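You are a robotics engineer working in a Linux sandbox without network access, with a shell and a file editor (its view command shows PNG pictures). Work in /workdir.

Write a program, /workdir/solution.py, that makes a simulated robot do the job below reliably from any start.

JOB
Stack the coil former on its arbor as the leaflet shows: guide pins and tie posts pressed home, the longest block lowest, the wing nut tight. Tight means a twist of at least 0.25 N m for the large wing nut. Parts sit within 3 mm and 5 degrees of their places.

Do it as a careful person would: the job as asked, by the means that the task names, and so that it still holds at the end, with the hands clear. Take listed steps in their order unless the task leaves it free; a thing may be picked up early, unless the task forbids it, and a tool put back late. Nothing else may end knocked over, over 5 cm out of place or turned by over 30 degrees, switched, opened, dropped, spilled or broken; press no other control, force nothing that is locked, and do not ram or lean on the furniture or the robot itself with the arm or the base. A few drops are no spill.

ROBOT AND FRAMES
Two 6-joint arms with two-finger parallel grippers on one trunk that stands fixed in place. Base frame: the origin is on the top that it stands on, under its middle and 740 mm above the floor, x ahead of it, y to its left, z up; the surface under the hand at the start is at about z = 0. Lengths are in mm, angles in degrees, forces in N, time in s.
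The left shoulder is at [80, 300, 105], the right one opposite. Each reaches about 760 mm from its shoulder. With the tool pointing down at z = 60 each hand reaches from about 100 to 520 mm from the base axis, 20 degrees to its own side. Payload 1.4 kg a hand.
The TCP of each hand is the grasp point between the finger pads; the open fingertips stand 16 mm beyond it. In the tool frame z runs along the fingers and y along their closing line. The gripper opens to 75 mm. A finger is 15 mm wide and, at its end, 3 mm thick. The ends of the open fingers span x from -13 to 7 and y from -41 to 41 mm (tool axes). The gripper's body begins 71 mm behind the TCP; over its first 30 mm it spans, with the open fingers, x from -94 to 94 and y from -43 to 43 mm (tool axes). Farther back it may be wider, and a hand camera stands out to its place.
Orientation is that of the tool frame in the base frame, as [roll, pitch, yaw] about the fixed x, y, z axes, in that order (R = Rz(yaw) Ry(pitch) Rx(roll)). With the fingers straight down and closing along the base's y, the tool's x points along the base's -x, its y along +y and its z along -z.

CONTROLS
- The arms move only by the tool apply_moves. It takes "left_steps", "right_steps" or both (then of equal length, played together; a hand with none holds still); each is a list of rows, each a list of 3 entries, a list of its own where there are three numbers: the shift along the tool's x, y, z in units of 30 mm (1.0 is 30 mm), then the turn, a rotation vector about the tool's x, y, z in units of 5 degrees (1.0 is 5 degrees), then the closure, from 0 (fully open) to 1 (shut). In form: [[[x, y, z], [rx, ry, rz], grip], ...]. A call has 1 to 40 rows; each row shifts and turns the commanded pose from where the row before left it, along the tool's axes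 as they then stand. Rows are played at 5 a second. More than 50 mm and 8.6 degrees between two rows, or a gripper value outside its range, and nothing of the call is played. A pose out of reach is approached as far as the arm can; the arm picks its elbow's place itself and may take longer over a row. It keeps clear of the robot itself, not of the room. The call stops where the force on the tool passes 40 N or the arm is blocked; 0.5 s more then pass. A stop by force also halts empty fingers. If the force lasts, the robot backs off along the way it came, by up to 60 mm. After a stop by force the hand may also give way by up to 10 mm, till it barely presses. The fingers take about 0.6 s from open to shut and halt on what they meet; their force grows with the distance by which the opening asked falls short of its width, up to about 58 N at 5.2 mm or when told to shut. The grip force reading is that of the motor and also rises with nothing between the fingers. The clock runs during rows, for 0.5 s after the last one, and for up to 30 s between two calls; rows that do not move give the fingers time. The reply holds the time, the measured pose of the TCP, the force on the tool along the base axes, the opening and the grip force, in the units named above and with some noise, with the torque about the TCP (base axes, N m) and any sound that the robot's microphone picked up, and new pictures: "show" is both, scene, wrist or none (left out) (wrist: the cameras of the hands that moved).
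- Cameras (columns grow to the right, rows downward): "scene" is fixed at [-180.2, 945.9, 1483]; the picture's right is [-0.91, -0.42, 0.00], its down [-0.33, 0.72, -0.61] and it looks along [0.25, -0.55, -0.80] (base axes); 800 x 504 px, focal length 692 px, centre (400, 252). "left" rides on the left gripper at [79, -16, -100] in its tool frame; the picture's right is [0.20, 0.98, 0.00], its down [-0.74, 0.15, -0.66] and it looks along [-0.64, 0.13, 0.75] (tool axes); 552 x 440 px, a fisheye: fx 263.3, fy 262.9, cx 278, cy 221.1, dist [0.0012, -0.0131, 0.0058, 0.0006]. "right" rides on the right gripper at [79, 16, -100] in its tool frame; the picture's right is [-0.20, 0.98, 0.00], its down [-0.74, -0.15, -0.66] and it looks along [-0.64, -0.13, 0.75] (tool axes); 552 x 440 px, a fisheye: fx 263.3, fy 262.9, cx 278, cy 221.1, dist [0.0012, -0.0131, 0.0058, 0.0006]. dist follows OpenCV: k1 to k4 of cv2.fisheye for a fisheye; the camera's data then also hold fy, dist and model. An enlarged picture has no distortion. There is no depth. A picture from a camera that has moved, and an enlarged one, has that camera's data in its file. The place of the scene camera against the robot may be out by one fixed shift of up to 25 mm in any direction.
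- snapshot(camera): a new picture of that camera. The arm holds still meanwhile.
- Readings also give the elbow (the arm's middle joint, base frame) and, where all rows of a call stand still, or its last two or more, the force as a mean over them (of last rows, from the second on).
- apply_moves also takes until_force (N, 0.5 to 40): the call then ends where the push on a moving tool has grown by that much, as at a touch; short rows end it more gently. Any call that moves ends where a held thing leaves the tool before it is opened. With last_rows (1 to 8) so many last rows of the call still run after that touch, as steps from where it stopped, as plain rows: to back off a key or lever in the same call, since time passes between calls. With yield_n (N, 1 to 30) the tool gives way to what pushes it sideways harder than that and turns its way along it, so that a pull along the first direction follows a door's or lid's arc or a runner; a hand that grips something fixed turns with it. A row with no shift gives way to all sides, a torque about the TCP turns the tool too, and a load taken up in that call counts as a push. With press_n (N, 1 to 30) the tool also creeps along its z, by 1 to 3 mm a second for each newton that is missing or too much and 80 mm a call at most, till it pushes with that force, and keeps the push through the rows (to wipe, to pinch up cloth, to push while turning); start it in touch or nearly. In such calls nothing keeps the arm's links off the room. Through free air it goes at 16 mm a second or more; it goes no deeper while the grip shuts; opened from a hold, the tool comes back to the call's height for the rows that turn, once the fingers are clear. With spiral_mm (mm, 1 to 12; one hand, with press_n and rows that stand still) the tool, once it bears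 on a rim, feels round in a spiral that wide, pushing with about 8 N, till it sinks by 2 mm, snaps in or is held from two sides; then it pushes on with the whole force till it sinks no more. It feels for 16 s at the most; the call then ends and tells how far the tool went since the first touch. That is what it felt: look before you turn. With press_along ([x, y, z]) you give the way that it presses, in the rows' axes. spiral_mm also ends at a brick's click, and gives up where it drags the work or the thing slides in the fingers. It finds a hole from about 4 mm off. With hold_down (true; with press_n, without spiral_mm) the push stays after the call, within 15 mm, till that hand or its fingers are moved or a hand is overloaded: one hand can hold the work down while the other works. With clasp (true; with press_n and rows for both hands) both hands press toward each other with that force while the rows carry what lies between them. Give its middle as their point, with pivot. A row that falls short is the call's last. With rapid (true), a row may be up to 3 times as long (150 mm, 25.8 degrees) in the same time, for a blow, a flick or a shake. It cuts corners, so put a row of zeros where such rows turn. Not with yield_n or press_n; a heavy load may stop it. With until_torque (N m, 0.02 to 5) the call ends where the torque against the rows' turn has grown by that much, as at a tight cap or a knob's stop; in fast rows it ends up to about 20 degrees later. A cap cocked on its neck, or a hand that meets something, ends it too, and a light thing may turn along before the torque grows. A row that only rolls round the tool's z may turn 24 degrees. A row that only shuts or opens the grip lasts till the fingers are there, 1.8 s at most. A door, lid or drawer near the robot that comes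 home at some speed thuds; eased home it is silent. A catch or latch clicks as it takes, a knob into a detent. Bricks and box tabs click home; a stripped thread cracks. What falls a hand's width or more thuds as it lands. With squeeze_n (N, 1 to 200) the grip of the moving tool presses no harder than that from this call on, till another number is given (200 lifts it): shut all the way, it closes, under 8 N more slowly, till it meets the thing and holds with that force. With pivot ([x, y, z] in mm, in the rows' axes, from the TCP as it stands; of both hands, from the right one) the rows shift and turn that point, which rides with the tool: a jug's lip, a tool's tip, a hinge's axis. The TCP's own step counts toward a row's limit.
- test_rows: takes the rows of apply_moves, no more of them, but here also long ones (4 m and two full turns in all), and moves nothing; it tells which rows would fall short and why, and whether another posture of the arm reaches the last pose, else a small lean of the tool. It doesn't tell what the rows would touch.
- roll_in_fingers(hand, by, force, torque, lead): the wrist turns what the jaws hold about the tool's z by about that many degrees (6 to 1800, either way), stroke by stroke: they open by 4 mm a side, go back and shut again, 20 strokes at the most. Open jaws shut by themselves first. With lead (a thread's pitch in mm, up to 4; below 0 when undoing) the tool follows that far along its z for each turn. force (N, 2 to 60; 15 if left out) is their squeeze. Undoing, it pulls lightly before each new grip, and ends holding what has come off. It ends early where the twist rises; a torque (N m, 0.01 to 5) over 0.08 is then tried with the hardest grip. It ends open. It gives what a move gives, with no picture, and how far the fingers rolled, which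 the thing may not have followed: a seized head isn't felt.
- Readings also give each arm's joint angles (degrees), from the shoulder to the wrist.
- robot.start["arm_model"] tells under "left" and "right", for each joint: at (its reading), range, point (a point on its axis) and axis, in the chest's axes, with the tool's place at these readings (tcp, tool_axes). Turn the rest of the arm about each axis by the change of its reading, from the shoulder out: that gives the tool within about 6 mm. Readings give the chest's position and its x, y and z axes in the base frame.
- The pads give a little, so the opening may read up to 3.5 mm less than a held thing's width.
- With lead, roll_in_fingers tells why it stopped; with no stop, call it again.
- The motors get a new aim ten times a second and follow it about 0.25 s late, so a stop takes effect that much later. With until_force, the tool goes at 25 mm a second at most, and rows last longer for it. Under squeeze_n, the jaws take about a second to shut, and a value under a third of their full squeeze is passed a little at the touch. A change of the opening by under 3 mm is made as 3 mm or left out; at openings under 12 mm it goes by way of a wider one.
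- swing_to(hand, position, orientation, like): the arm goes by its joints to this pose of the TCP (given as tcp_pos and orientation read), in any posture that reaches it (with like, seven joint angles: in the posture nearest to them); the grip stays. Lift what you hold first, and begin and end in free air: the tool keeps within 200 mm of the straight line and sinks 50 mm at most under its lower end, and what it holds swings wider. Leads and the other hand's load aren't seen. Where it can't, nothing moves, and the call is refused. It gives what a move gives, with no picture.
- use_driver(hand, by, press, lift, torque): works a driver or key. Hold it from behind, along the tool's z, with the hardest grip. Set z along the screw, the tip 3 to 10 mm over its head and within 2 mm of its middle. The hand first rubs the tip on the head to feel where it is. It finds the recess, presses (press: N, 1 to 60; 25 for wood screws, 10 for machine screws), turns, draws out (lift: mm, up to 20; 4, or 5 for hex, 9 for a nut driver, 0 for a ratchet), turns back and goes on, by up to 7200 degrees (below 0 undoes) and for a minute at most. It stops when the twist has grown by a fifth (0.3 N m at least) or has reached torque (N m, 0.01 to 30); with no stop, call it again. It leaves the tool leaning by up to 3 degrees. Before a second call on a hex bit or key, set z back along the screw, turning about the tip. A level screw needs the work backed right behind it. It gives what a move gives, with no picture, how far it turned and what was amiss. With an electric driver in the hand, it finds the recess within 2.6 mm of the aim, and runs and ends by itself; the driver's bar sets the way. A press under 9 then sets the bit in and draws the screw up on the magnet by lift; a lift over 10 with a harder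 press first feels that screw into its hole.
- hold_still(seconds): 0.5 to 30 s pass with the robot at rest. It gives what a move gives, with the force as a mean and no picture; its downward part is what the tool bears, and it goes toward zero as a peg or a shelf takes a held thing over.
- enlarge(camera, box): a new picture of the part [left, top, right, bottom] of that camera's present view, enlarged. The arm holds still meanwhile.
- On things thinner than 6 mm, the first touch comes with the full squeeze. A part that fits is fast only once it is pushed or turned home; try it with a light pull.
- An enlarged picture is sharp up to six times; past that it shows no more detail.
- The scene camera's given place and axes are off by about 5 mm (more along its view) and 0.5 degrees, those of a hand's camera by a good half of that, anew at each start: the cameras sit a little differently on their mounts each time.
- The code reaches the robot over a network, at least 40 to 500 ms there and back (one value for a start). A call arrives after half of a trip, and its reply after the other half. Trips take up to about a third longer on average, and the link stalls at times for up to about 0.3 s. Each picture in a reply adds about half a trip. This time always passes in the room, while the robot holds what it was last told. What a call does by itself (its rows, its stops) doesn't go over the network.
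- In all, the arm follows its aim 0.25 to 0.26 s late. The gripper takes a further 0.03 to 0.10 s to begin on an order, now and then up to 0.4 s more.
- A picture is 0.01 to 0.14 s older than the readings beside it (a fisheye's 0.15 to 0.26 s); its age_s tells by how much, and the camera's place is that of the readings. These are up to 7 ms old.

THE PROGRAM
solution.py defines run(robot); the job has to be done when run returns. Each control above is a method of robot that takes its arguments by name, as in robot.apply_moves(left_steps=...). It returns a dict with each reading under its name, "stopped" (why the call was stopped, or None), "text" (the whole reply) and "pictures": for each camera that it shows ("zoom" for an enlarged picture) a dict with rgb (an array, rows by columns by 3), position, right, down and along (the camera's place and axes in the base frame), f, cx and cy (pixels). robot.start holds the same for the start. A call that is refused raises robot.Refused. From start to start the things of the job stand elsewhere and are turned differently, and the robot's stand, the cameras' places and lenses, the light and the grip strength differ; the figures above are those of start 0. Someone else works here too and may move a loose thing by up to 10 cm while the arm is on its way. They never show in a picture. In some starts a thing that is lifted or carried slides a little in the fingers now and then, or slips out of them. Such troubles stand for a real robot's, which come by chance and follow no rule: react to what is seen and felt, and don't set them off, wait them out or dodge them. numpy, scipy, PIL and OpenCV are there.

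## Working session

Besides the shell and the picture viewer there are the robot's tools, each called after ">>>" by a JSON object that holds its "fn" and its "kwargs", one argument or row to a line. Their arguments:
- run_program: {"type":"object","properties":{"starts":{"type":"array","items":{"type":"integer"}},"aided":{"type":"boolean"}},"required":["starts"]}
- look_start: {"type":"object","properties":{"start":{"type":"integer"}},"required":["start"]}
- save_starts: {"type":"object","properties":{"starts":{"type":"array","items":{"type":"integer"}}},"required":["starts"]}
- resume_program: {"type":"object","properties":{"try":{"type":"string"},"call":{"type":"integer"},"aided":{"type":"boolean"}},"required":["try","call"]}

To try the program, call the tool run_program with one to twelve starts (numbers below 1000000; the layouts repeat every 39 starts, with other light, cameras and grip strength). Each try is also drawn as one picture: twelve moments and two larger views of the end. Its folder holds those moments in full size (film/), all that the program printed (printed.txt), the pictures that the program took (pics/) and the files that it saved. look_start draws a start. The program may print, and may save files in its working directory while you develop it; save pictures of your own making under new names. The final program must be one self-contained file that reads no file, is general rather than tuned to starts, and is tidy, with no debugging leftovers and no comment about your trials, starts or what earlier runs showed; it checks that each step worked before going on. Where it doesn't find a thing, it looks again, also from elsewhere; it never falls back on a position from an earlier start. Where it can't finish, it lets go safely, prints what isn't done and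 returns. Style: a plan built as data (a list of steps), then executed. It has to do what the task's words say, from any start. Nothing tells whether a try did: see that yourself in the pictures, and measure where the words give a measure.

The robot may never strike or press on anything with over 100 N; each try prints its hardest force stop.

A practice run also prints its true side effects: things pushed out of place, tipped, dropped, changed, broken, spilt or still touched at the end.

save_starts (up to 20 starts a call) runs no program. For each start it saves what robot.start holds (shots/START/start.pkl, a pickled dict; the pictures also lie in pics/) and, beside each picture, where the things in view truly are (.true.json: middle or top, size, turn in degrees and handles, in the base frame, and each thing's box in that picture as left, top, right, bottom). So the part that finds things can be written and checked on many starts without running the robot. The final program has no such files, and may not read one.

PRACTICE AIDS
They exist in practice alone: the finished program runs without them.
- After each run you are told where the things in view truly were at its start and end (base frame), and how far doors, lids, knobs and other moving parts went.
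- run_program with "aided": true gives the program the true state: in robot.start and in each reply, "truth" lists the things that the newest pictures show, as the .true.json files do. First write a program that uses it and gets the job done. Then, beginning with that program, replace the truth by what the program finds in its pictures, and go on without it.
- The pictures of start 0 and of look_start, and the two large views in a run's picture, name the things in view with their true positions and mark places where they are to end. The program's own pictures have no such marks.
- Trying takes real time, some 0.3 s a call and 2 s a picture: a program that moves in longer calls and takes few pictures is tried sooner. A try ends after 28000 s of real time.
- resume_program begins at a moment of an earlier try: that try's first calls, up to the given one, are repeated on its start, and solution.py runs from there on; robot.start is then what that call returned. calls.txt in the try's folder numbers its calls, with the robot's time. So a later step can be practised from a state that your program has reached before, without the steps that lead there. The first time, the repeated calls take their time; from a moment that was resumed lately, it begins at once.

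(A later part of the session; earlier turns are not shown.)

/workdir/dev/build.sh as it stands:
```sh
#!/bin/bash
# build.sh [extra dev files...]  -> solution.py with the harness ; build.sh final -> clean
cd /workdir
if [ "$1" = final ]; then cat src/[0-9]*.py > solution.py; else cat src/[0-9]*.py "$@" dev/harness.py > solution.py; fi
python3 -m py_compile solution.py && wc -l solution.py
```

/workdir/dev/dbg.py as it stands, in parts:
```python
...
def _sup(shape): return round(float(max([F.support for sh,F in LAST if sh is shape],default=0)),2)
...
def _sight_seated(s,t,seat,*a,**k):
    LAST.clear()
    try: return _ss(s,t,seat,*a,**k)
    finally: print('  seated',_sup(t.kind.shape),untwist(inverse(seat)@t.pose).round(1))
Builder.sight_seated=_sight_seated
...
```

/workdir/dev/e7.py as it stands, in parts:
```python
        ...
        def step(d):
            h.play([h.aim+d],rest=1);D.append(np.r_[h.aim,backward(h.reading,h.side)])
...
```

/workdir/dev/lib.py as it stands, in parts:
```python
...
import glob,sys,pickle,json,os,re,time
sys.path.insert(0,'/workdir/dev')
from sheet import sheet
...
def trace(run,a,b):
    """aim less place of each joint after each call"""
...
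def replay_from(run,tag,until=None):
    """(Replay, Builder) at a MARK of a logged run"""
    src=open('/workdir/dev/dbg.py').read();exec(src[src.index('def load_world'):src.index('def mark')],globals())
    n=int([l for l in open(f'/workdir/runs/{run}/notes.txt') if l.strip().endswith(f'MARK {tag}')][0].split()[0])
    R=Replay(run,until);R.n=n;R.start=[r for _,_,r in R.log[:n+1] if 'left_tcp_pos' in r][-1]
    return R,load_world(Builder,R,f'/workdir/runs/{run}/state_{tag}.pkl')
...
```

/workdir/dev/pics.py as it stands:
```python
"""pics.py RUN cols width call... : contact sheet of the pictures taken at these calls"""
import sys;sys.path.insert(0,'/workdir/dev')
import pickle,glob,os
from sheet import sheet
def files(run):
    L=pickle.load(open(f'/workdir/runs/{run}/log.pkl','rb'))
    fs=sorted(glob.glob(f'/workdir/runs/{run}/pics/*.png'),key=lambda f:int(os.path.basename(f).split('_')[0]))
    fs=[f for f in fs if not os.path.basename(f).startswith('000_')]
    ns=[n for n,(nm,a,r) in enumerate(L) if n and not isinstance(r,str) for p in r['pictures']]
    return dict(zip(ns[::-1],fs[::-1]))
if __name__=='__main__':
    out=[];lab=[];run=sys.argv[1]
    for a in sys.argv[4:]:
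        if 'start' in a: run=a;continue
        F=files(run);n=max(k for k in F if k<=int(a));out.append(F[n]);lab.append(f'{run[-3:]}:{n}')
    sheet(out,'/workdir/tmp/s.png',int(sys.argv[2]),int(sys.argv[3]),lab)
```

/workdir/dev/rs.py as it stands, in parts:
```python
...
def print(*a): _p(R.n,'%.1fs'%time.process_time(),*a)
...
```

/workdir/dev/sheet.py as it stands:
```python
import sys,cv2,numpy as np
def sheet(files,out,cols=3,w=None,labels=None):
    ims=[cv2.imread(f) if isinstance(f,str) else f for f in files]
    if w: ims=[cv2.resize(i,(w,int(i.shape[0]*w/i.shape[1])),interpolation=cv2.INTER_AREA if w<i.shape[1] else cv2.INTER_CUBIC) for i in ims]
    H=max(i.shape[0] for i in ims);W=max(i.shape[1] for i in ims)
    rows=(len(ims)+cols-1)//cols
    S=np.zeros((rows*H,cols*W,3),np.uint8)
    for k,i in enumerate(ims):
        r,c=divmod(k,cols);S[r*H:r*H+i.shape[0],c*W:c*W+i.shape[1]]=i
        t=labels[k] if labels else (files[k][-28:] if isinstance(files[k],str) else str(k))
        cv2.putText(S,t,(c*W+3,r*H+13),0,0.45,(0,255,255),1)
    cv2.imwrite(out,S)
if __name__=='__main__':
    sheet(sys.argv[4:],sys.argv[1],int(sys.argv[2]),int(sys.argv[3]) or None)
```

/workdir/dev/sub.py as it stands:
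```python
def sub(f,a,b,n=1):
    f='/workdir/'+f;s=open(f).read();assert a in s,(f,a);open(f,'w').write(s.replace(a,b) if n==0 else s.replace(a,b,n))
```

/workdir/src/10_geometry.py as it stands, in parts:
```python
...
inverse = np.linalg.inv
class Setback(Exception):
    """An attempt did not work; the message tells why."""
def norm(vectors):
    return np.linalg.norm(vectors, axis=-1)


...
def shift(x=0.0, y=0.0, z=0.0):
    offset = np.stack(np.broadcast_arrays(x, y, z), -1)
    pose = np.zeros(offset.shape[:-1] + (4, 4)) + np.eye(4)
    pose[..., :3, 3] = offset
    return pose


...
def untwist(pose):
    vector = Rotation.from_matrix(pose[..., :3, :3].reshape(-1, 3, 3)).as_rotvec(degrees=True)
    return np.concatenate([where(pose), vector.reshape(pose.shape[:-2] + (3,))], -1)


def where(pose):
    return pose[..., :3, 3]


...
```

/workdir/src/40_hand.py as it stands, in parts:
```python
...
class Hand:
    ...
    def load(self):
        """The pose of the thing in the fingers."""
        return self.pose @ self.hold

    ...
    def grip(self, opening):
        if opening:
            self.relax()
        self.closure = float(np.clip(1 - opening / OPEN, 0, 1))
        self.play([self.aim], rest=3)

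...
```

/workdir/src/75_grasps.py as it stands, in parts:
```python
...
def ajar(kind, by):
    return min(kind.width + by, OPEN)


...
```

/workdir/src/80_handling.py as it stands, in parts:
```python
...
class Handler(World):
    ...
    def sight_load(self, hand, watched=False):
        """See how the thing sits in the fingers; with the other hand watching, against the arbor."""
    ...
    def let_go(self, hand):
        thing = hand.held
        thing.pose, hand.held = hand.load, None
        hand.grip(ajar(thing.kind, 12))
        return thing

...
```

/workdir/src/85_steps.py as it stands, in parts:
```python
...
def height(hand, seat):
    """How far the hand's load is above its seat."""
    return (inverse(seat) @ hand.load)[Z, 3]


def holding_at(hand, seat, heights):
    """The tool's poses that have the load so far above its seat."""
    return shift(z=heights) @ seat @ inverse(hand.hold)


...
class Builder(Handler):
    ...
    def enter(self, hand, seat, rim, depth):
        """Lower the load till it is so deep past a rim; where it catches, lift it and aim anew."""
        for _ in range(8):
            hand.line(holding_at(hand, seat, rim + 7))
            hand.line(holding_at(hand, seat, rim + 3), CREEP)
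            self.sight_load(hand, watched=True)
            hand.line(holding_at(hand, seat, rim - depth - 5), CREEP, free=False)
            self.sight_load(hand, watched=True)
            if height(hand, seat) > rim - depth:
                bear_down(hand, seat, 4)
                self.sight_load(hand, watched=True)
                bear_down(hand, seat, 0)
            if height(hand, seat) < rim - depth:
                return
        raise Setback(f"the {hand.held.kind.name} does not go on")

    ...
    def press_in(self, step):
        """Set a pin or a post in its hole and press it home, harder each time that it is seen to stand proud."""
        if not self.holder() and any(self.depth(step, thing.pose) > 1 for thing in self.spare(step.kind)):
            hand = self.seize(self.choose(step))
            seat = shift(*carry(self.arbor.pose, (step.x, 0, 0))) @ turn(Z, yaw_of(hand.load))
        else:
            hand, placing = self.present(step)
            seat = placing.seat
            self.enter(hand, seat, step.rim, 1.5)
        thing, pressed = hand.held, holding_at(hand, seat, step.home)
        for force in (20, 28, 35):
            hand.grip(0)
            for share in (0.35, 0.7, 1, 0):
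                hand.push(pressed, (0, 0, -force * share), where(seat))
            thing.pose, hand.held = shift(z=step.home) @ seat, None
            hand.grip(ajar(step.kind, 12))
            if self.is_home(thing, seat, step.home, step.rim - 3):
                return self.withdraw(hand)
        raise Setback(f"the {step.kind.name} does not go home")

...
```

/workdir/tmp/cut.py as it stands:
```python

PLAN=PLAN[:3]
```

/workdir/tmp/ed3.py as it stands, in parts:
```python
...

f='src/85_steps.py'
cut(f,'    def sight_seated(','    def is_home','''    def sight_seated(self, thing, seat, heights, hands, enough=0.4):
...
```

View /workdir/tmp/s.png

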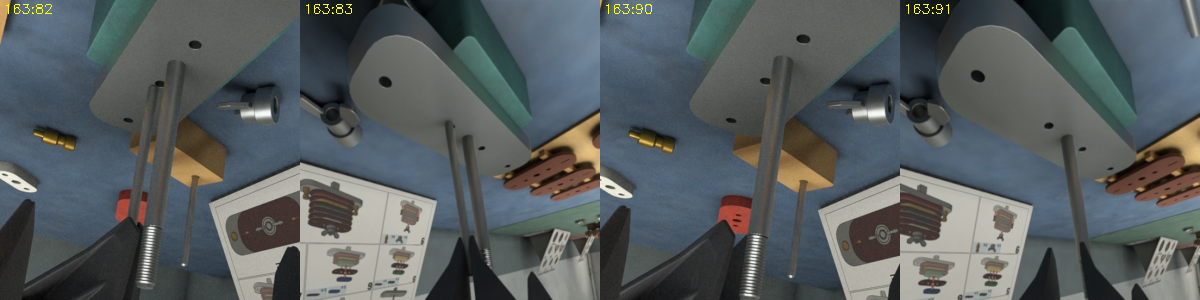

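```bash
cd /workdir; python3 - <<'EOF'
import sys;sys.path.insert(0,'/workdir/dev')
from sub import sub
f='src/85_steps.py'
sub(f,'''def holding_at(''','''def is_past(hand, seat, level):
    """Whether the load is in line with its seat, and below this level."""
    return height(hand, seat) < level and norm(where(inverse(seat) @ hand.load)[:2]) < 1.3


def holding_at(''')
sub(f,'''            if height(hand, seat) > rim - depth:
                bear_down''','''            if not is_past(hand, seat, rim - depth):
                bear_down''')
sub(f,'''            if height(hand, seat) < rim - depth:
                return
''','''            if is_past(hand, seat, rim - depth):
                return
''')
sub(f,'''            thing.pose, hand.held = shift(z=step.home) @ seat, None
            hand.grip(ajar(step.kind, 12))
''','''            if hand.held:
                self.sight_load(hand, watched=True)
                if not is_past(hand, seat, step.rim - 1.5):
                    raise Setback(f"the {step.kind.name} has missed its hole")
                self.let_go(hand).pose = shift(z=step.home) @ seat
            else:
                hand.grip(ajar(step.kind, 12))
''')
sub('dev/dbg.py',"_sup(t.kind.shape),untwist(inverse(seat)@t.pose).round(1))","_sup(t.kind.shape),t.pose is not None and untwist(inverse(seat)@t.pose).round(1))")
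EOF
dev/build.sh dev/dbg.py tmp/cut.py
```

```text
1943 solution.py
```

>>> {"fn": "run_program", "kwargs": {
  "starts": [168,169,170,171,172,173,174,179,180,181,183,184]
}}

```text
start 168: the program ran to its end; ended at 1262 s after 777 calls; force stops 0; side effects: none; picture: runs/023_start168/film.png
truly, at the start (base frame, mm): cheek plate middle [261.0, 375.0, 17.0], turned 12.0 degrees; red former block middle [420.0, -423.0, 6.0], turned 166.0 degrees; cheek plate middle [279.0, 289.0, 17.0], turned 12.0 degrees; yellow former block middle [472.0, -293.0, 6.0], turned 81.0 degrees; cheek plate middle [297.0, 203.0, 17.0], turned 12.0 degrees; green former block middle [455.0, -127.0, 6.0], turned 128.0 degrees; cheek plate middle [398.0, 404.0, 17.0], turned 12.0 degrees; blue former block middle [210.0, -171.0, 6.0], turned 130.0 degrees; cheek plate middle [416.0, 318.0, 17.0], turned 12.0 degrees; white former block middle [317.0, -232.0, 6.0], turned 153.0 degrees; cheek plate middle [434.0, 232.0, 17.0], turned 12.0 degrees; guide pin middle [318.0, -155.0, 59.0], turned -67.0 degrees; guide pin middle [364.0, -135.0, 59.0], turned -67.0 degrees; brass tie post middle [329.0, 65.0, 6.0], turned -138.0 degrees; brass tie post middle [219.0, -8.0, 7.0], turned -92.0 degrees; large wing nut middle [468.0, 92.0, 11.0], turned -37.0 degrees
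truly, at the end (base frame, mm): cheek plate middle [261.0, 375.0, 17.0], turned 12.0 degrees; red former block middle [420.0, -423.0, 6.0], turned 166.0 degrees; cheek plate middle [279.0, 289.0, 17.0], turned 12.0 degrees; yellow former block middle [472.0, -293.0, 6.0], turned 81.0 degrees; cheek plate middle [297.0, 203.0, 17.0], turned 12.0 degrees; green former block middle [455.0, -127.0, 6.0], turned 128.0 degrees; cheek plate middle [398.0, 404.0, 17.0], turned 12.0 degrees; blue former block middle [210.0, -171.0, 6.0], turned 130.0 degrees; cheek plate middle [416.0, 318.0, 17.0], turned 12.0 degrees; white former block middle [317.0, -232.0, 6.0], turned 153.0 degrees; cheek plate middle [434.0, 232.0, 17.0], turned 12.0 degrees; guide pin middle [385.0, -5.0, 92.0], turned -61.0 degrees; guide pin middle [23.0, 125.0, 3.0], turned -106.0 degrees; brass tie post middle [329.0, 65.0, 6.0], turned -138.0 degrees; brass tie post middle [219.0, -8.0, 7.0], turned -92.0 degrees; large wing nut middle [468.0, 92.0, 11.0], turned -37.0 degrees
CRASH
 ~~~^^^^^^
  File "solution.py", line 1848, in carry_out
    raise Setback(f"the {step.kind.name} was given up")
<run_path>.Setback: the guide pin was given up
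 | wall 1622 cpu 84

start 169: the program ran to its end; ended at 431 s after 197 calls; force stops 0; side effects: none; picture: runs/023_start169/film.png
truly, at the start (base frame, mm): cheek plate middle [205.0, 337.0, 17.0], turned -1.0 degrees; red former block middle [266.0, -448.0, 6.0], turned 67.0 degrees; cheek plate middle [203.0, 249.0, 17.0], turned -1.0 degrees; yellow former block middle [382.0, 15.0, 6.0], turned -178.0 degrees; cheek plate middle [201.0, 161.0, 17.0], turned -1.0 degrees; green former block middle [373.0, -441.0, 6.0], turned 43.0 degrees; cheek plate middle [345.0, 334.0, 17.0], turned -1.0 degrees; blue former block middle [138.0, -441.0, 6.0], turned 166.0 degrees; cheek plate middle [343.0, 246.0, 17.0], turned -1.0 degrees; white former block middle [256.0, -328.0, 6.0], turned -81.0 degrees; cheek plate middle [341.0, 158.0, 17.0], turned -1.0 degrees; guide pin middle [324.0, -224.0, 59.0], turned -124.0 degrees; guide pin middle [366.0, -252.0, 59.0], turned -124.0 degrees; brass tie post middle [185.0, -240.0, 7.0], turned 25.0 degrees; brass tie post middle [126.0, 71.0, 7.0], turned 98.0 degrees; large wing nut middle [63.0, 121.0, 11.0], turned 13.0 degrees
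truly, at the end (base frame, mm): cheek plate middle [205.0, 337.0, 17.0], turned -1.0 degrees; red former block middle [266.0, -448.0, 6.0], turned 67.0 degrees; cheek plate middle [203.0, 249.0, 17.0], turned -1.0 degrees; yellow former block middle [382.0, 15.0, 6.0], turned -178.0 degrees; cheek plate middle [285.0, -35.0, 51.0], turned -90.0 degrees; green former block middle [373.0, -441.0, 6.0], turned 43.0 degrees; cheek plate middle [345.0, 334.0, 17.0], turned -1.0 degrees; blue former block middle [138.0, -441.0, 6.0], turned 166.0 degrees; cheek plate middle [343.0, 246.0, 17.0], turned -1.0 degrees; white former block middle [256.0, -328.0, 6.0], turned -81.0 degrees; cheek plate middle [341.0, 158.0, 17.0], turned -1.0 degrees; guide pin middle [285.0, -55.0, 92.0], turned -76.0 degrees; guide pin middle [285.0, -15.0, 92.0], turned -175.0 degrees; brass tie post middle [185.0, -240.0, 7.0], turned 25.0 degrees; brass tie post middle [126.0, 71.0, 7.0], turned 98.0 degrees; large wing nut middle [63.0, 121.0, 11.0], turned 13.0 degrees
195 422s   seated 0.96 [-0.3 -0.4 -0.2 -0.2  0.  -0.3] | wall 816 cpu 58

start 170: the program ran to its end; ended at 397 s after 196 calls; force stops 0; side effects: none; picture: runs/023_start170/film.png
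truly, at the start (base frame, mm): cheek plate middle [328.0, 450.0, 17.0], turned 8.0 degrees; red former block middle [538.0, -234.0, 6.0], turned -38.0 degrees; cheek plate middle [340.0, 363.0, 17.0], turned 8.0 degrees; yellow former block middle [451.0, -374.0, 6.0], turned -83.0 degrees; cheek plate middle [353.0, 276.0, 17.0], turned 8.0 degrees; green former block middle [444.0, -145.0, 6.0], turned -102.0 degrees; cheek plate middle [466.0, 470.0, 17.0], turned 8.0 degrees; blue former block middle [164.0, -236.0, 6.0], turned -52.0 degrees; cheek plate middle [479.0, 383.0, 17.0], turned 8.0 degrees; white former block middle [195.0, 47.0, 6.0], turned -110.0 degrees; cheek plate middle [491.0, 296.0, 17.0], turned 8.0 degrees; guide pin middle [314.0, -158.0, 59.0], turned -68.0 degrees; guide pin middle [360.0, -138.0, 59.0], turned -68.0 degrees; brass tie post middle [480.0, -32.0, 7.0], turned 63.0 degrees; brass tie post middle [290.0, 184.0, 7.0], turned -53.0 degrees; large wing nut middle [248.0, 124.0, 11.0], turned -169.0 degrees
truly, at the end (base frame, mm): cheek plate middle [328.0, 450.0, 17.0], turned 8.0 degrees; red former block middle [538.0, -234.0, 6.0], turned -38.0 degrees; cheek plate middle [340.0, 363.0, 17.0], turned 8.0 degrees; yellow former block middle [451.0, -374.0, 6.0], turned -83.0 degrees; cheek plate middle [385.0, 65.0, 51.0], turned -90.0 degrees; green former block middle [444.0, -145.0, 6.0], turned -102.0 degrees; cheek plate middle [466.0, 470.0, 17.0], turned 8.0 degrees; blue former block middle [164.0, -236.0, 6.0], turned -52.0 degrees; cheek plate middle [479.0, 383.0, 17.0], turned 8.0 degrees; white former block middle [195.0, 47.0, 6.0], turned -110.0 degrees; cheek plate middle [491.0, 296.0, 17.0],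 turned 8.0 degrees; guide pin middle [385.0, 45.0, 92.0], turned -60.0 degrees; guide pin middle [385.0, 85.0, 92.0], turned -15.0 degrees; brass tie post middle [480.0, -32.0, 7.0], turned 63.0 degrees; brass tie post middle [290.0, 184.0, 7.0], turned -53.0 degrees; large wing nut middle [248.0, 124.0, 11.0], turned -169.0 degrees
194 388s   seated 0.94 [-0.3 -0.  -0.2 -0.4  0.   0.1] | wall 771 cpu 53

start 171: the program ran to its end; ended at 398 s after 227 calls; force stops 0; side effects: none; picture: runs/023_start171/film.png
truly, at the start (base frame, mm): cheek plate middle [181.0, 397.0, 17.0], turned 12.0 degrees; red former block middle [175.0, -422.0, 6.0], turned 159.0 degrees; cheek plate middle [200.0, 311.0, 17.0], turned 12.0 degrees; yellow former block middle [487.0, -356.0, 6.0], turned -57.0 degrees; cheek plate middle [218.0, 226.0, 17.0], turned 12.0 degrees; green former block middle [424.0, -30.0, 6.0], turned -172.0 degrees; cheek plate middle [318.0, 426.0, 17.0], turned 12.0 degrees; blue former block middle [54.0, -151.0, 6.0], turned 23.0 degrees; cheek plate middle [337.0, 340.0, 17.0], turned 12.0 degrees; white former block middle [258.0, -232.0, 6.0], turned -13.0 degrees; cheek plate middle [355.0, 255.0, 17.0], turned 12.0 degrees; guide pin middle [384.0, -169.0, 59.0], turned -121.0 degrees; guide pin middle [426.0, -195.0, 59.0], turned -121.0 degrees; brass tie post middle [159.0, -23.0, 7.0], turned -124.0 degrees; brass tie post middle [281.0, -125.0, 7.0], turned 66.0 degrees; large wing nut middle [442.0, -103.0, 11.0], turned -94.0 degrees
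truly, at the end (base frame, mm): cheek plate middle [181.0, 397.0, 17.0], turned 12.0 degrees; red former block middle [175.0, -422.0, 6.0], turned 159.0 degrees; cheek plate middle [200.0, 311.0, 17.0], turned 12.0 degrees; yellow former block middle [487.0, -356.0, 6.0], turned -57.0 degrees; cheek plate middle [335.0, 15.0, 51.0], turned -91.0 degrees; green former block middle [424.0, -30.0, 6.0], turned -172.0 degrees; cheek plate middle [318.0, 426.0, 17.0], turned 12.0 degrees; blue former block middle [54.0, -151.0, 6.0], turned 23.0 degrees; cheek plate middle [337.0, 340.0, 17.0], turned 12.0 degrees; white former block middle [258.0, -232.0, 6.0], turned -13.0 degrees; cheek plate middle [355.0, 255.0, 17.0], turned 12.0 degrees; guide pin middle [335.0, -5.0, 92.0], turned -59.0 degrees; guide pin middle [335.0, 35.0, 92.0], turned -152.0 degrees; brass tie post middle [159.0, -23.0, 7.0], turned -124.0 degrees; brass tie post middle [281.0, -125.0, 7.0], turned 66.0 degrees; large wing nut middle [442.0, -103.0, 11.0], turned -94.0 degrees
225 390s   seated 0.96 [-0.3  0.  -0.3 -0.2  0.  -1.3] | wall 834 cpu 58

start 172: the program ran to its end; ended at 810 s after 373 calls; force stops 0; side effects: none; picture: runs/023_start172/film.png
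truly, at the start (base frame, mm): cheek plate middle [345.0, 313.0, 17.0], turned -4.0 degrees; red former block middle [529.0, -426.0, 6.0], turned 85.0 degrees; cheek plate middle [339.0, 226.0, 17.0], turned -4.0 degrees; yellow former block middle [324.0, -331.0, 6.0], turned 141.0 degrees; cheek plate middle [333.0, 138.0, 17.0], turned -4.0 degrees; green former block middle [367.0, -480.0, 6.0], turned -113.0 degrees; cheek plate middle [484.0, 304.0, 17.0], turned -4.0 degrees; blue former block middle [213.0, -201.0, 6.0], turned 58.0 degrees; cheek plate middle [478.0, 217.0, 17.0], turned -4.0 degrees; white former block middle [325.0, -219.0, 6.0], turned -29.0 degrees; cheek plate middle [473.0, 129.0, 17.0], turned -4.0 degrees; guide pin middle [407.0, -207.0, 59.0], turned -89.0 degrees; guide pin middle [457.0, -206.0, 59.0], turned -89.0 degrees; brass tie post middle [438.0, -45.0, 7.0], turned -78.0 degrees; brass tie post middle [570.0, -236.0, 7.0], turned 180.0 degrees; large wing nut middle [213.0, 136.0, 11.0], turned 42.0 degrees
truly, at the end (base frame, mm): cheek plate middle [385.0, -35.0, 51.0], turned -90.0 degrees; red former block middle [529.0, -426.0, 6.0], turned 85.0 degrees; cheek plate middle [339.0, 226.0, 17.0], turned -4.0 degrees; yellow former block middle [324.0, -331.0, 6.0], turned 141.0 degrees; cheek plate middle [333.0, 138.0, 17.0], turned -4.0 degrees; green former block middle [367.0, -480.0, 6.0], turned -113.0 degrees; cheek plate middle [484.0, 304.0, 17.0], turned -4.0 degrees; blue former block middle [213.0, -201.0, 6.0], turned 58.0 degrees; cheek plate middle [478.0, 217.0, 17.0], turned -4.0 degrees; white former block middle [325.0, -219.0, 6.0], turned -29.0 degrees; cheek plate middle [473.0, 129.0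, 17.0], turned -4.0 degrees; guide pin middle [385.0, -55.0, 92.0], turned -76.0 degrees; guide pin middle [385.0, -15.0, 92.0], turned -138.0 degrees; brass tie post middle [570.0, -236.0, 7.0], turned 180.0 degrees; large wing nut middle [213.0, 136.0, 11.0], turned 42.0 degrees; ribbed plate rest middle [409.0, 221.0, 7.0], turned -94.0 degrees
371 802s   seated 0.89 [ 0.1 -0.3 -0.3 -0.2  0.  -0.2] | wall 1245 cpu 75

start 173: the program ran to its end; ended at 1034 s after 596 calls; force stops 0; side effects: none; picture: runs/023_start173/film.png
truly, at the start (base frame, mm): cheek plate middle [364.0, 351.0, 17.0], turned -1.0 degrees; red former block middle [483.0, -78.0, 6.0], turned 5.0 degrees; cheek plate middle [362.0, 263.0, 17.0], turned -1.0 degrees; yellow former block middle [530.0, -286.0, 6.0], turned 20.0 degrees; cheek plate middle [360.0, 176.0, 17.0], turned -1.0 degrees; green former block middle [387.0, -208.0, 6.0], turned 67.0 degrees; cheek plate middle [504.0, 348.0, 17.0], turned -1.0 degrees; blue former block middle [166.0, -182.0, 6.0], turned 104.0 degrees; cheek plate middle [502.0, 260.0, 17.0], turned -1.0 degrees; white former block middle [281.0, -264.0, 6.0], turned -114.0 degrees; cheek plate middle [500.0, 172.0, 17.0], turned -1.0 degrees; guide pin middle [453.0, -175.0, 59.0], turned -85.0 degrees; guide pin middle [503.0, -171.0, 59.0], turned -85.0 degrees; brass tie post middle [259.0, 67.0, 7.0], turned -47.0 degrees; brass tie post middle [236.0, 208.0, 7.0], turned -159.0 degrees; large wing nut middle [188.0, 26.0, 11.0], turned 145.0 degrees
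truly, at the end (base frame, mm): cheek plate middle [364.0, 351.0, 17.0], turned -1.0 degrees; red former block middle [483.0, -78.0, 6.0], turned 5.0 degrees; cheek plate middle [362.0, 263.0, 17.0], turned -1.0 degrees; yellow former block middle [530.0, -286.0, 6.0], turned 20.0 degrees; cheek plate middle [385.0, 15.0, 51.0], turned -90.0 degrees; green former block middle [387.0, -208.0, 6.0], turned 67.0 degrees; cheek plate middle [504.0, 348.0, 17.0], turned -1.0 degrees; blue former block middle [157.0, -181.0, 6.0], turned 95.0 degrees; cheek plate middle [502.0, 260.0, 17.0], turned -1.0 degrees; white former block middle [281.0, -264.0, 6.0], turned -114.0 degrees; cheek plate middle [500.0, 172.0, 17.0], turned -1.0 degrees; guide pin middle [385.0, -5.0, 92.0], turned -59.0 degrees; guide pin middle [385.0, 35.0, 92.0], turned -136.0 degrees; brass tie post middle [259.0, 67.0, 7.0], turned -47.0 degrees; brass tie post middle [236.0, 208.0, 7.0], turned -159.0 degrees; large wing nut middle [188.0, 26.0, 11.0], turned 145.0 degrees
594 1024s   seated 0.9 [-0.2 -0.3 -0.2 -0.2  0.1  0.5] | wall 2130 cpu 155

start 174: the program ran to its end; ended at 426 s after 231 calls; force stops 0; side effects: none; picture: runs/023_start174/film.png
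truly, at the start (base frame, mm): cheek plate middle [244.0, 339.0, 17.0], turned 20.0 degrees; red former block middle [572.0, -262.0, 6.0], turned 149.0 degrees; cheek plate middle [273.0, 256.0, 17.0], turned 20.0 degrees; yellow former block middle [208.0, 40.0, 6.0], turned 73.0 degrees; cheek plate middle [303.0, 173.0, 17.0], turned 20.0 degrees; green former block middle [486.0, -105.0, 6.0], turned 168.0 degrees; cheek plate middle [376.0, 385.0, 17.0], turned 20.0 degrees; blue former block middle [205.0, -357.0, 6.0], turned -176.0 degrees; cheek plate middle [405.0, 303.0, 17.0], turned 20.0 degrees; white former block middle [453.0, -334.0, 6.0], turned -8.0 degrees; cheek plate middle [435.0, 220.0, 17.0], turned 20.0 degrees; guide pin middle [347.0, -175.0, 59.0], turned -86.0 degrees; guide pin middle [397.0, -171.0, 59.0], turned -86.0 degrees; brass tie post middle [189.0, -259.0, 7.0], turned 9.0 degrees; brass tie post middle [452.0, 23.0, 7.0], turned 106.0 degrees; large wing nut middle [157.0, -122.0, 11.0], turned -55.0 degrees
truly, at the end (base frame, mm): cheek plate middle [244.0, 339.0, 17.0], turned 20.0 degrees; red former block middle [572.0, -262.0, 6.0], turned 149.0 degrees; cheek plate middle [385.0, -35.0, 51.0], turned -90.0 degrees; yellow former block middle [208.0, 40.0, 6.0], turned 73.0 degrees; cheek plate middle [303.0, 173.0, 17.0], turned 20.0 degrees; green former block middle [486.0, -105.0, 6.0], turned 168.0 degrees; cheek plate middle [376.0, 385.0, 17.0], turned 20.0 degrees; blue former block middle [205.0, -357.0, 6.0], turned -176.0 degrees; cheek plate middle [405.0, 303.0, 17.0], turned 20.0 degrees; white former block middle [453.0, -334.0, 6.0], turned -8.0 degrees; cheek plate middle [435.0, 220.0, 17.0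], turned 20.0 degrees; guide pin middle [385.0, -55.0, 92.0], turned -76.0 degrees; guide pin middle [385.0, -15.0, 92.0], turned -121.0 degrees; brass tie post middle [189.0, -259.0, 7.0], turned 9.0 degrees; brass tie post middle [452.0, 23.0, 7.0], turned 106.0 degrees; large wing nut middle [157.0, -122.0, 11.0], turned -55.0 degrees
229 419s   seated 0.96 [-0.4  0.  -0.2 -0.2  0.   0. ] | wall 894 cpu 65

start 179: the program ran to its end; ended at 554 s after 296 calls; force stops 0; side effects: none; picture: runs/023_start179/film.png
truly, at the start (base frame, mm): cheek plate middle [272.0, 350.0, 17.0], turned 3.0 degrees; red former block middle [110.0, -99.0, 6.0], turned -5.0 degrees; cheek plate middle [276.0, 262.0, 17.0], turned 3.0 degrees; yellow former block middle [190.0, -230.0, 6.0], turned 117.0 degrees; cheek plate middle [280.0, 175.0, 17.0], turned 3.0 degrees; green former block middle [483.0, -326.0, 6.0], turned -99.0 degrees; cheek plate middle [411.0, 357.0, 17.0], turned 3.0 degrees; blue former block middle [398.0, -266.0, 6.0], turned 56.0 degrees; cheek plate middle [416.0, 269.0, 17.0], turned 3.0 degrees; white former block middle [423.0, 63.0, 6.0], turned -86.0 degrees; cheek plate middle [420.0, 182.0, 17.0], turned 3.0 degrees; guide pin middle [308.0, -161.0, 59.0], turned -103.0 degrees; guide pin middle [357.0, -172.0, 59.0], turned -103.0 degrees; brass tie post middle [152.0, 91.0, 7.0], turned 37.0 degrees; brass tie post middle [211.0, -327.0, 7.0], turned -1.0 degrees; large wing nut middle [410.0, -23.0, 11.0], turned 29.0 degrees
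truly, at the end (base frame, mm): cheek plate middle [272.0, 350.0, 17.0], turned 3.0 degrees; red former block middle [110.0, -99.0, 6.0], turned -5.0 degrees; cheek plate middle [276.0, 262.0, 17.0], turned 3.0 degrees; yellow former block middle [190.0, -230.0, 6.0], turned 117.0 degrees; cheek plate middle [335.0, 15.0, 51.0], turned -90.0 degrees; green former block middle [483.0, -326.0, 6.0], turned -99.0 degrees; cheek plate middle [411.0, 357.0, 17.0], turned 3.0 degrees; blue former block middle [398.0, -266.0, 6.0], turned 56.0 degrees; cheek plate middle [416.0, 269.0, 17.0], turned 3.0 degrees; white former block middle [423.0, 63.0, 6.0], turned -86.0 degrees; cheek plate middle [420.0, 182.0, 17.0], turned 3.0 degrees; guide pin middle [335.0, -5.0, 92.0], turned -61.0 degrees; guide pin middle [335.0, 35.0, 92.0], turned -137.0 degrees; brass tie post middle [152.0, 91.0, 7.0], turned 37.0 degrees; brass tie post middle [211.0, -327.0, 7.0], turned -1.0 degrees; large wing nut middle [410.0, -23.0, 11.0], turned 29.0 degrees
294 544s   seated 0.95 [ 0.  -0.3 -0.3 -0.1  0.  -0.1] | wall 1211 cpu 64

start 180: the program ran to its end; ended at 371 s after 181 calls; force stops 0; side effects: none; picture: runs/023_start180/film.png
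truly, at the start (base frame, mm): cheek plate middle [306.0, 558.0, 17.0], turned 4.0 degrees; red former block middle [518.0, -144.0, 6.0], turned 73.0 degrees; cheek plate middle [313.0, 471.0, 17.0], turned 4.0 degrees; yellow former block middle [421.0, -283.0, 6.0], turned 163.0 degrees; cheek plate middle [320.0, 384.0, 17.0], turned 4.0 degrees; green former block middle [131.0, 51.0, 6.0], turned 27.0 degrees; cheek plate middle [445.0, 569.0, 17.0], turned 4.0 degrees; blue former block middle [212.0, -70.0, 6.0], turned -19.0 degrees; cheek plate middle [452.0, 482.0, 17.0], turned 4.0 degrees; white former block middle [389.0, -185.0, 6.0], turned -169.0 degrees; cheek plate middle [459.0, 394.0, 17.0], turned 4.0 degrees; guide pin middle [399.0, -28.0, 59.0], turned -103.0 degrees; guide pin middle [448.0, -39.0, 59.0], turned -103.0 degrees; brass tie post middle [335.0, 159.0, 7.0], turned 123.0 degrees; brass tie post middle [141.0, 385.0, 7.0], turned 15.0 degrees; large wing nut middle [295.0, -85.0, 11.0], turned -76.0 degrees
truly, at the end (base frame, mm): cheek plate middle [306.0, 558.0, 17.0], turned 4.0 degrees; red former block middle [518.0, -144.0, 6.0], turned 73.0 degrees; cheek plate middle [313.0, 471.0, 17.0], turned 4.0 degrees; yellow former block middle [421.0, -283.0, 6.0], turned 163.0 degrees; cheek plate middle [384.0, 164.0, 51.0], turned -91.0 degrees; green former block middle [131.0, 51.0, 6.0], turned 27.0 degrees; cheek plate middle [445.0, 569.0, 17.0], turned 4.0 degrees; blue former block middle [212.0, -70.0, 6.0], turned -19.0 degrees; cheek plate middle [452.0, 482.0, 17.0], turned 4.0 degrees; white former block middle [389.0, -185.0, 6.0], turned -169.0 degrees; cheek plate middle [459.0, 394.0, 17.0], turned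 4.0 degrees; guide pin middle [384.0, 145.0, 92.0], turned -105.0 degrees; guide pin middle [385.0, 185.0, 92.0], turned 170.0 degrees; brass tie post middle [335.0, 159.0, 7.0], turned 123.0 degrees; brass tie post middle [141.0, 385.0, 7.0], turned 15.0 degrees; large wing nut middle [295.0, -85.0, 11.0], turned -76.0 degrees
179 361s   seated 0.96 [ 0.4 -0.3 -0.3 -0.3  0.1  0. ] | wall 784 cpu 57

start 181: the program ran to its end; ended at 396 s after 211 calls; force stops 0; side effects: none; picture: runs/023_start181/film.png
truly, at the start (base frame, mm): cheek plate middle [233.0, 318.0, 17.0], turned -1.0 degrees; red former block middle [508.0, -472.0, 6.0], turned -176.0 degrees; cheek plate middle [232.0, 230.0, 17.0], turned -1.0 degrees; yellow former block middle [387.0, -336.0, 6.0], turned 75.0 degrees; cheek plate middle [231.0, 142.0, 17.0], turned -1.0 degrees; green former block middle [196.0, -264.0, 6.0], turned 109.0 degrees; cheek plate middle [373.0, 316.0, 17.0], turned -1.0 degrees; blue former block middle [205.0, -441.0, 6.0], turned -10.0 degrees; cheek plate middle [372.0, 228.0, 17.0], turned -1.0 degrees; white former block middle [612.0, -362.0, 6.0], turned 134.0 degrees; cheek plate middle [370.0, 140.0, 17.0], turned -1.0 degrees; guide pin middle [300.0, -213.0, 59.0], turned -103.0 degrees; guide pin middle [349.0, -225.0, 59.0], turned -103.0 degrees; brass tie post middle [160.0, -91.0, 7.0], turned -132.0 degrees; brass tie post middle [273.0, 46.0, 7.0], turned -40.0 degrees; large wing nut middle [185.0, 20.0, 11.0], turned -59.0 degrees
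truly, at the end (base frame, mm): cheek plate middle [233.0, 318.0, 17.0], turned -1.0 degrees; red former block middle [508.0, -472.0, 6.0], turned -176.0 degrees; cheek plate middle [232.0, 230.0, 17.0], turned -1.0 degrees; yellow former block middle [387.0, -336.0, 6.0], turned 75.0 degrees; cheek plate middle [385.0, -35.0, 51.0], turned -90.0 degrees; green former block middle [196.0, -264.0, 6.0], turned 109.0 degrees; cheek plate middle [373.0, 316.0, 17.0], turned -1.0 degrees; blue former block middle [205.0, -441.0, 6.0], turned -10.0 degrees; cheek plate middle [372.0, 228.0, 17.0], turned -1.0 degrees; white former block middle [612.0, -362.0, 6.0], turned 134.0 degrees; cheek plate middle [370.0, 140.0, 17.0], turned -1.0 degrees; guide pin middle [385.0, -55.0, 92.0], turned -105.0 degrees; guide pin middle [385.0, -15.0, 92.0], turned -151.0 degrees; brass tie post middle [160.0, -91.0, 7.0], turned -132.0 degrees; brass tie post middle [273.0, 46.0, 7.0], turned -40.0 degrees; large wing nut middle [185.0, 20.0, 11.0], turned -59.0 degrees
209 387s   seated 0.95 [ 0.3  0.2 -0.2 -0.1  0.1  0.1] | wall 785 cpu 52

start 183: the program ran to its end; ended at 447 s after 237 calls; force stops 0; side effects: none; picture: runs/023_start183/film.png
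truly, at the start (base frame, mm): cheek plate middle [310.0, 370.0, 17.0], turned -18.0 degrees; red former block middle [638.0, -283.0, 6.0], turned -113.0 degrees; cheek plate middle [284.0, 286.0, 17.0], turned -18.0 degrees; yellow former block middle [270.0, -258.0, 6.0], turned -171.0 degrees; cheek plate middle [258.0, 203.0, 17.0], turned -18.0 degrees; green former block middle [514.0, 24.0, 6.0], turned 125.0 degrees; cheek plate middle [444.0, 328.0, 17.0], turned -18.0 degrees; blue former block middle [223.0, -453.0, 6.0], turned 128.0 degrees; cheek plate middle [417.0, 244.0, 17.0], turned -18.0 degrees; white former block middle [140.0, -94.0, 6.0], turned 116.0 degrees; cheek plate middle [391.0, 161.0, 17.0], turned -18.0 degrees; guide pin middle [463.0, -117.0, 59.0], turned -100.0 degrees; guide pin middle [512.0, -126.0, 59.0], turned -100.0 degrees; brass tie post middle [169.0, 57.0, 7.0], turned -174.0 degrees; brass tie post middle [339.0, -357.0, 7.0], turned -63.0 degrees; large wing nut middle [210.0, -31.0, 11.0], turned -177.0 degrees
truly, at the end (base frame, mm): cheek plate middle [310.0, 370.0, 17.0], turned -18.0 degrees; red former block middle [638.0, -283.0, 6.0], turned -113.0 degrees; cheek plate middle [284.0, 286.0, 17.0], turned -18.0 degrees; yellow former block middle [270.0, -258.0, 6.0], turned -171.0 degrees; cheek plate middle [258.0, 203.0, 17.0], turned -18.0 degrees; green former block middle [514.0, 24.0, 6.0], turned 125.0 degrees; cheek plate middle [444.0, 328.0, 17.0], turned -18.0 degrees; blue former block middle [223.0, -453.0, 6.0], turned 128.0 degrees; cheek plate middle [417.0, 244.0, 17.0], turned -18.0 degrees; white former block middle [140.0, -94.0, 6.0], turned 116.0 degrees; cheek plate middle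 [391.0, 161.0, 17.0], turned -18.0 degrees; guide pin middle [452.0, -60.0, 3.0], turned 170.0 degrees; guide pin middle [327.0, -73.0, 3.0], turned -178.0 degrees; brass tie post middle [169.0, 57.0, 7.0], turned -174.0 degrees; brass tie post middle [339.0, -357.0, 7.0], turned -63.0 degrees; large wing nut middle [210.0, -31.0, 11.0], turned -177.0 degrees
CRASH
 ~~~^^^^^^
  File "solution.py", line 1848, in carry_out
    raise Setback(f"the {step.kind.name} was given up")
<run_path>.Setback: the guide pin was given up
 | wall 878 cpu 67

start 184: the program ran to its end; ended at 454 s after 224 calls; force stops 0; side effects: none; picture: runs/023_start184/film.png
truly, at the start (base frame, mm): cheek plate middle [241.0, 355.0, 17.0], turned -2.0 degrees; red former block middle [500.0, -353.0, 6.0], turned 174.0 degrees; cheek plate middle [239.0, 268.0, 17.0], turned -2.0 degrees; yellow former block middle [175.0, 22.0, 6.0], turned 59.0 degrees; cheek plate middle [236.0, 180.0, 17.0], turned -2.0 degrees; green former block middle [286.0, -418.0, 6.0], turned 19.0 degrees; cheek plate middle [381.0, 351.0, 17.0], turned -2.0 degrees; blue former block middle [173.0, -237.0, 6.0], turned -62.0 degrees; cheek plate middle [378.0, 263.0, 17.0], turned -2.0 degrees; white former block middle [450.0, -448.0, 6.0], turned -32.0 degrees; cheek plate middle [376.0, 176.0, 17.0], turned -2.0 degrees; guide pin middle [381.0, -232.0, 59.0], turned -118.0 degrees; guide pin middle [424.0, -252.0, 59.0], turned -124.0 degrees; brass tie post middle [300.0, -252.0, 7.0], turned -107.0 degrees; brass tie post middle [367.0, -349.0, 7.0], turned 112.0 degrees; large wing nut middle [306.0, 30.0, 11.0], turned 123.0 degrees
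truly, at the end (base frame, mm): cheek plate middle [241.0, 355.0, 17.0], turned -2.0 degrees; red former block middle [500.0, -353.0, 6.0], turned 174.0 degrees; cheek plate middle [239.0, 268.0, 17.0], turned -2.0 degrees; yellow former block middle [175.0, 22.0, 6.0], turned 59.0 degrees; cheek plate middle [385.0, -35.0, 51.0], turned -90.0 degrees; green former block middle [286.0, -418.0, 6.0], turned 19.0 degrees; cheek plate middle [381.0, 351.0, 17.0], turned -2.0 degrees; blue former block middle [173.0, -237.0, 6.0], turned -62.0 degrees; cheek plate middle [378.0, 263.0, 17.0], turned -2.0 degrees; white former block middle [450.0, -448.0, 6.0], turned -32.0 degrees; cheek plate middle [376.0, 176.0, 17.0], turned -2.0 degrees; guide pin middle [385.0, -55.0, 92.0], turned -44.0 degrees; guide pin middle [385.0, -15.0, 92.0], turned -96.0 degrees; brass tie post middle [300.0, -252.0, 7.0], turned -107.0 degrees; brass tie post middle [367.0, -349.0, 7.0], turned 112.0 degrees; large wing nut middle [306.0, 30.0, 11.0], turned 123.0 degrees
222 445s   seated 0.96 [-0.1  0.4 -0.3 -0.1  0.1  0.4] | wall 861 cpu 55
```

```bash
cd /workdir; for s in 168 172 173 179 183 169; do echo "== $s"; grep "Setback:\|STOP\|REFUS\|MARK\|put down" runs/023_start$s/notes.txt | grep -v "run_path" | sed 's/Setback: the//; s/guide pin/pin/' | cut -c1-70 | tr '\n' ';'; echo; done
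```

```text
== 168
60 126s MARK 0;115 199s MARK 1;128 230s  left arm did not get where it was sent.;223 325s  pin does not go on.;230 342s  pin is no longer where it was.;251 375s  left arm did not get where it was sent.;262 391s  pin is no longer where it was.;765 1244s Setback: no pin lies where it can be gripped.;769 1250s Setback: no pin lies where it can be gripped.;773 1256s Setback: no pin lies where it can be gripped.;777 1262s Setback: no pin lies where it can be gripped.;
== 172
232 580s MARK 0;286 664s MARK 1;322 725s MARK 2;
== 173
54 140s MARK 0;91 210s MARK 1;105 246s  left arm did not get where it was sent.;147 313s MARK 2;251 473s  plate does not go on.;345 607s  plate does not go on.;439 739s  plate does not go on.;444 778s  left arm did not get where it was sent.;451 795s  left arm did not get where it was sent.;460 812s  left arm did not get where it was sent.;469 832s  left arm did not get where it was sent.;564 970s  plate does not go on.;
== 179
64 167s MARK 0;128 270s MARK 1;230 422s  pin does not go on.;254 466s MARK 2;
== 183
61 154s MARK 0;106 228s  pin does not show on the arbor.;218 409s  pin does not show on the arbor.;237 445s Setback: no pin lies where it can be gripped.;237 445s Setback: no pin lies where it can be gripped.;237 445s Setback: no pin lies where it can be gripped.;237 445s Setback: no pin lies where it can be gripped.;237 445s Setback: no pin lies where it can be gripped.;237 445s Setback: no pin lies where it can be gripped.;237 445s Setback: no pin lies where it can be gripped.;
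== 169
78 209s MARK 0;113 271s MARK 1;157 349s MARK 2;
```

```bash
cd /workdir; c() { sed 's/guide pin/pin/; s/\[[^]]*\] w/ w/; s/  */ /g' | cut -c1-110; }; sed -n 2,20p runs/023_start183/notes.txt | c; echo; awk '$1>=147 && $1<=200' runs/023_start173/notes.txt | c
```

```text
61 154s choose pin right 11 lean 50 [11. 6. 93.] at [ 467. -118. 57.]
64 163s again 0.84 [ 0.1 -0.4 4.5 1.4 -2.9 -0. ]
69 172s load 0.96 w 4.9
69 172s placing 12 low -10.0
74 182s load 0.66 w 4.9 at [-5.5 -2.1 23.5 -0.2 0.6 -0.1] F 0.3
78 188s load 0.82 w 4.9 at [-7.5 -1.4 1.6 -1.8 4.9 0.1] F 0.81
81 192s load 0.94 w 4.9 at [-2.5 1.7 -3.8 0.2 0.7 -0.3] F -1.21
84 196s load 0.85 w 4.9 at [ 0.9 1.8 -6.1 0.2 0. -0.5] F 3.43
89 203s load 0.81 w 4.9 at [-0.7 -1.1 3.6 -0.4 0.2 0.3] F 0.58
92 206s load 0.84 w 4.9 at [-0.6 -1.3 -4.2 0.1 0. 0.1] F 0.57
95 210s load 0.8 w 4.9 at [ 0.6 -0.3 -6.2 0.2 -0.2 0.2] F 2.7
103 224s load 0.82 w 4.9 at [ 0.6 -0.3 -6.6 0.2 0.2 -0.4] F 1.58
106 228s seated 0.05 [ -0. 0. -10. 0. 0. -0.]
106 228s Setback: the pin does not show on the arbor.
114 248s seated 0.04 False
131 279s choose pin right 12 lean 60 [12. 7. 94.] at [ 516. -127. 58.]
135 291s again 0.76 [-2. -0.6 -0.3 1.4 -2.3 -0. ]
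141 302s load 0.88 w 4.9
141 302s placing 12 low -10.0

147 313s MARK 2
147 313s choose plate left 3 lean 40 [-6. 0. 13.] at [358. 177. 16.]
152 328s again 0.94 [-0.6 3.6 -0.3 0.1 -0. -0.2]
158 340s load 0.82 w 55.1
158 340s placing 10 low 18
163 353s load 0.77 w 55.1 at [ 2.1 -4.6 146.3 0.1 0.3 -0.9] F -2.24
167 359s load 0.69 w 55.1 at [ 1.9 -5.3 123.1 -0.1 -0. -0.7] F 0.25
170 363s load 0.7 w 55.1 at [ 4.1 -3.2 119.8 0.3 -1.1 -0.8] F 6.16
173 366s load 0.69 w 55.1 at [ 4. -3.1 119.8 0.4 -1. -1.1] F 3.78
178 373s load 0.71 w 55.1 at [ 0.6 -2.1 125.9 0.5 0.2 -0.4] F 0.72
181 377s load 0.74 w 55.1 at [ 2.2 -4.8 119.9 0.6 -0.9 -0.8] F 1.65
184 381s load 0.72 w 55.1 at [ -0. -6.6 119.7 -0.1 -0.3 -1. ] F 0.74
189 388s load 0.73 w 55.1 at [ 0. -4.3 126.7 0.7 -0.2 -1. ] F 0.86
192 392s load 0.72 w 55.1 at [ 2.5 -1.8 119.8 0.3 -0.9 -0.4] F 6.9
195 396s load 0.7 w 55.1 at [ 0.4 -3.4 119.7 0.4 -0.3 -1.3] F 1.61
200 403s load 0.67 w 55.1 at [ 0.3 -2.7 120.5 -0.3 0.1 -0.5] F 0.4
```

```bash
cd /workdir; python3 -c "
exec(open('dev/lib.py').read());trace('023_start183',93,104);print();trace('023_start173',101,105);print();trace('023_start173',174,190)
print(pickle.load(open('runs/023_start173/state_2.pkl','rb'))['hands'][0]['extra_trail'])" | sed 's/  */ /g' | cut -c1-130; python3 dev/pics.py 023_start183 4 300 102 103 105 106
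```

```text
93 r 5 q [ 29.3 -2. 111.3 26.9 67.3 -21.1] lag [-0.1 0.9 1.4 2.7 0.4 0.1] z 148.4 F [ 0. -0. 2.] w 4.9 
96 r 5 q [ 29.3 -2.1 111.3 26.7 67.3 -21.1] lag [-0.1 -0. 0.1 -0.2 -0.2 0.1] z 149.1 F [-0. -0. 0.] w 4.9 
97 r 4 q [ 29.3 -2.1 111.3 26.7 67.3 -21.1] lag [-0.1 -0. 0.1 -0.2 -0.2 0.1] z 149.1 F [-0. 1. -0.] w 4.9 
98 r 6 q [ 29.3 -2.3 111.7 26.6 67.5 -21.2] lag [-0.1 2.1 2.5 4.8 1.1 0.2] z 147.4 F [ 0. -1. 8.] w 4.9 
99 r 6 q [ 29.5 -2.4 112.2 26.7 67.8 -21.1] lag [-0.3 4.2 4. 10.5 2.3 0.2] z 144.8 F [-1. 0. 15.] w 4.9 
100 r 6 q [ 29.4 -1.9 112.6 27. 67.8 -21.1] lag [-0.2 5.3 5.3 15.3 3.5 0.4] z 138.3 F [ 1. 0. 18.] w 4.9 
101 r 14 q [ 29.4 -2.6 112.1 26. 67.4 -20.9] lag [-0.2 0.6 0.2 -0.3 -0.3 -0.1] z 149.0 F [-2. -1. 1.] w 4.9 
104 r 4 q [ 29.3 -2.7 112.2 25.9 67.3 -20.9] lag [-0.1 0.6 0.1 -0.2 -0.2 -0.2] z 149.1 F [-1. 0. 1.] w 18.0 

101 r 32 q [ 61.2 27.5 71.4 59.4 144.3 63.8] lag [-0.2 1.3 -1.1 1. 1.4 0.8] z 165.4 F [-0. -3. -0.] w 5.0 
102 l 3 q [ -1. -35.2 105.1 74.8 89.7 -0.7] lag [ 0. -0.2 0.4 0.4 0.3 0.3] z 240.2 F [ 1. -0. 1.] w 75.0 
103 l 4 q [ -1. -35.2 105.1 74.8 89.7 -0.7] lag [ 0. -0.2 0.4 0.4 0.3 0.3] z 240.2 F [-1. 0. 1.] w 75.0 
104 l 22 q [ 7.3 -2.2 85.6 76.4 65.6 -55. ] lag [ 7.6 31.4 -18.9 2.2 -24. -54.2] z 223.0 F [-2. 0. -2.] w 75.0 
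105 l 38 q [ 7.4 -2.2 85.6 76.6 65.4 -55.8] lag [ 0.2 0.5 -0.6 0.2 -0.2 0.5] z 223.0 F [-2. 0. -2.] w 75.0 

174 l 3 q [ 32.3 18.4 74.3 62.1 53.3 -51.7] lag [-0.3 0.7 -1.1 1. 0.9 0.6] z 186.4 F [-0. -0. 1.] w 55.1 
175 l 5 q [ 32. 18.7 71.5 65.1 54.4 -51.6] lag [-0.5 2. -1.7 0.2 0.6 1.4] z 195.2 F [-3. 1. -2.] w 55.1 
176 l 6 q [ 32.1 19. 71.9 64.4 54.4 -51.5] lag [-0.5 1.5 0.8 -1.6 0.6 1.4] z 191.4 F [ 0. -0. 1.] w 55.1 
179 l 8 q [ 32. 17.6 75.4 61.5 53.4 -51.5] lag [-0.6 -0.2 0.6 -1.4 -0.5 1.1] z 186.6 F [1. 0. 1.] w 55.1 
182 l 5 q [ 32.1 18. 74.8 62.9 53.7 -51.8] lag [-0.3 2.2 -0.4 1.7 1.7 0.5] z 185.0 F [-2. 0. 2.] w 55.1 
185 l 4 q [ 32.3 17.9 73.5 64. 53.7 -51.8] lag [-0.2 1.1 -0. -1.1 0.5 0.6] z 191.8 F [-2. 1. -2.] w 55.1 
186 l 5 q [ 32. 19.4 70.6 65.7 54.1 -51.7] lag [-0.5 1.2 -0.7 -0.6 0.8 1.4] z 194.6 F [-2. 1. -1.] w 55.1 
187 l 6 q [ 31.9 18.4 72.4 64.4 54.1 -51.8] lag [-0.4 -0.7 0.5 -1.7 0.8 1.4] z 193.6 F [ 2. -1. 0.] w 55.1 
190 l 9 q [ 31.8 18.4 74.5 61.8 53.6 -51.3] lag [-0.5 1.8 1.3 -1.6 1.3 1.2] z 185.4 F [0. 0. 7.] w 55.1 
[[ 0.1 0.17 -0.04 -0.1 0.14 0.28]
 [ 0.09 0.07 -0.17 0.06 0.02 0.01]]
```

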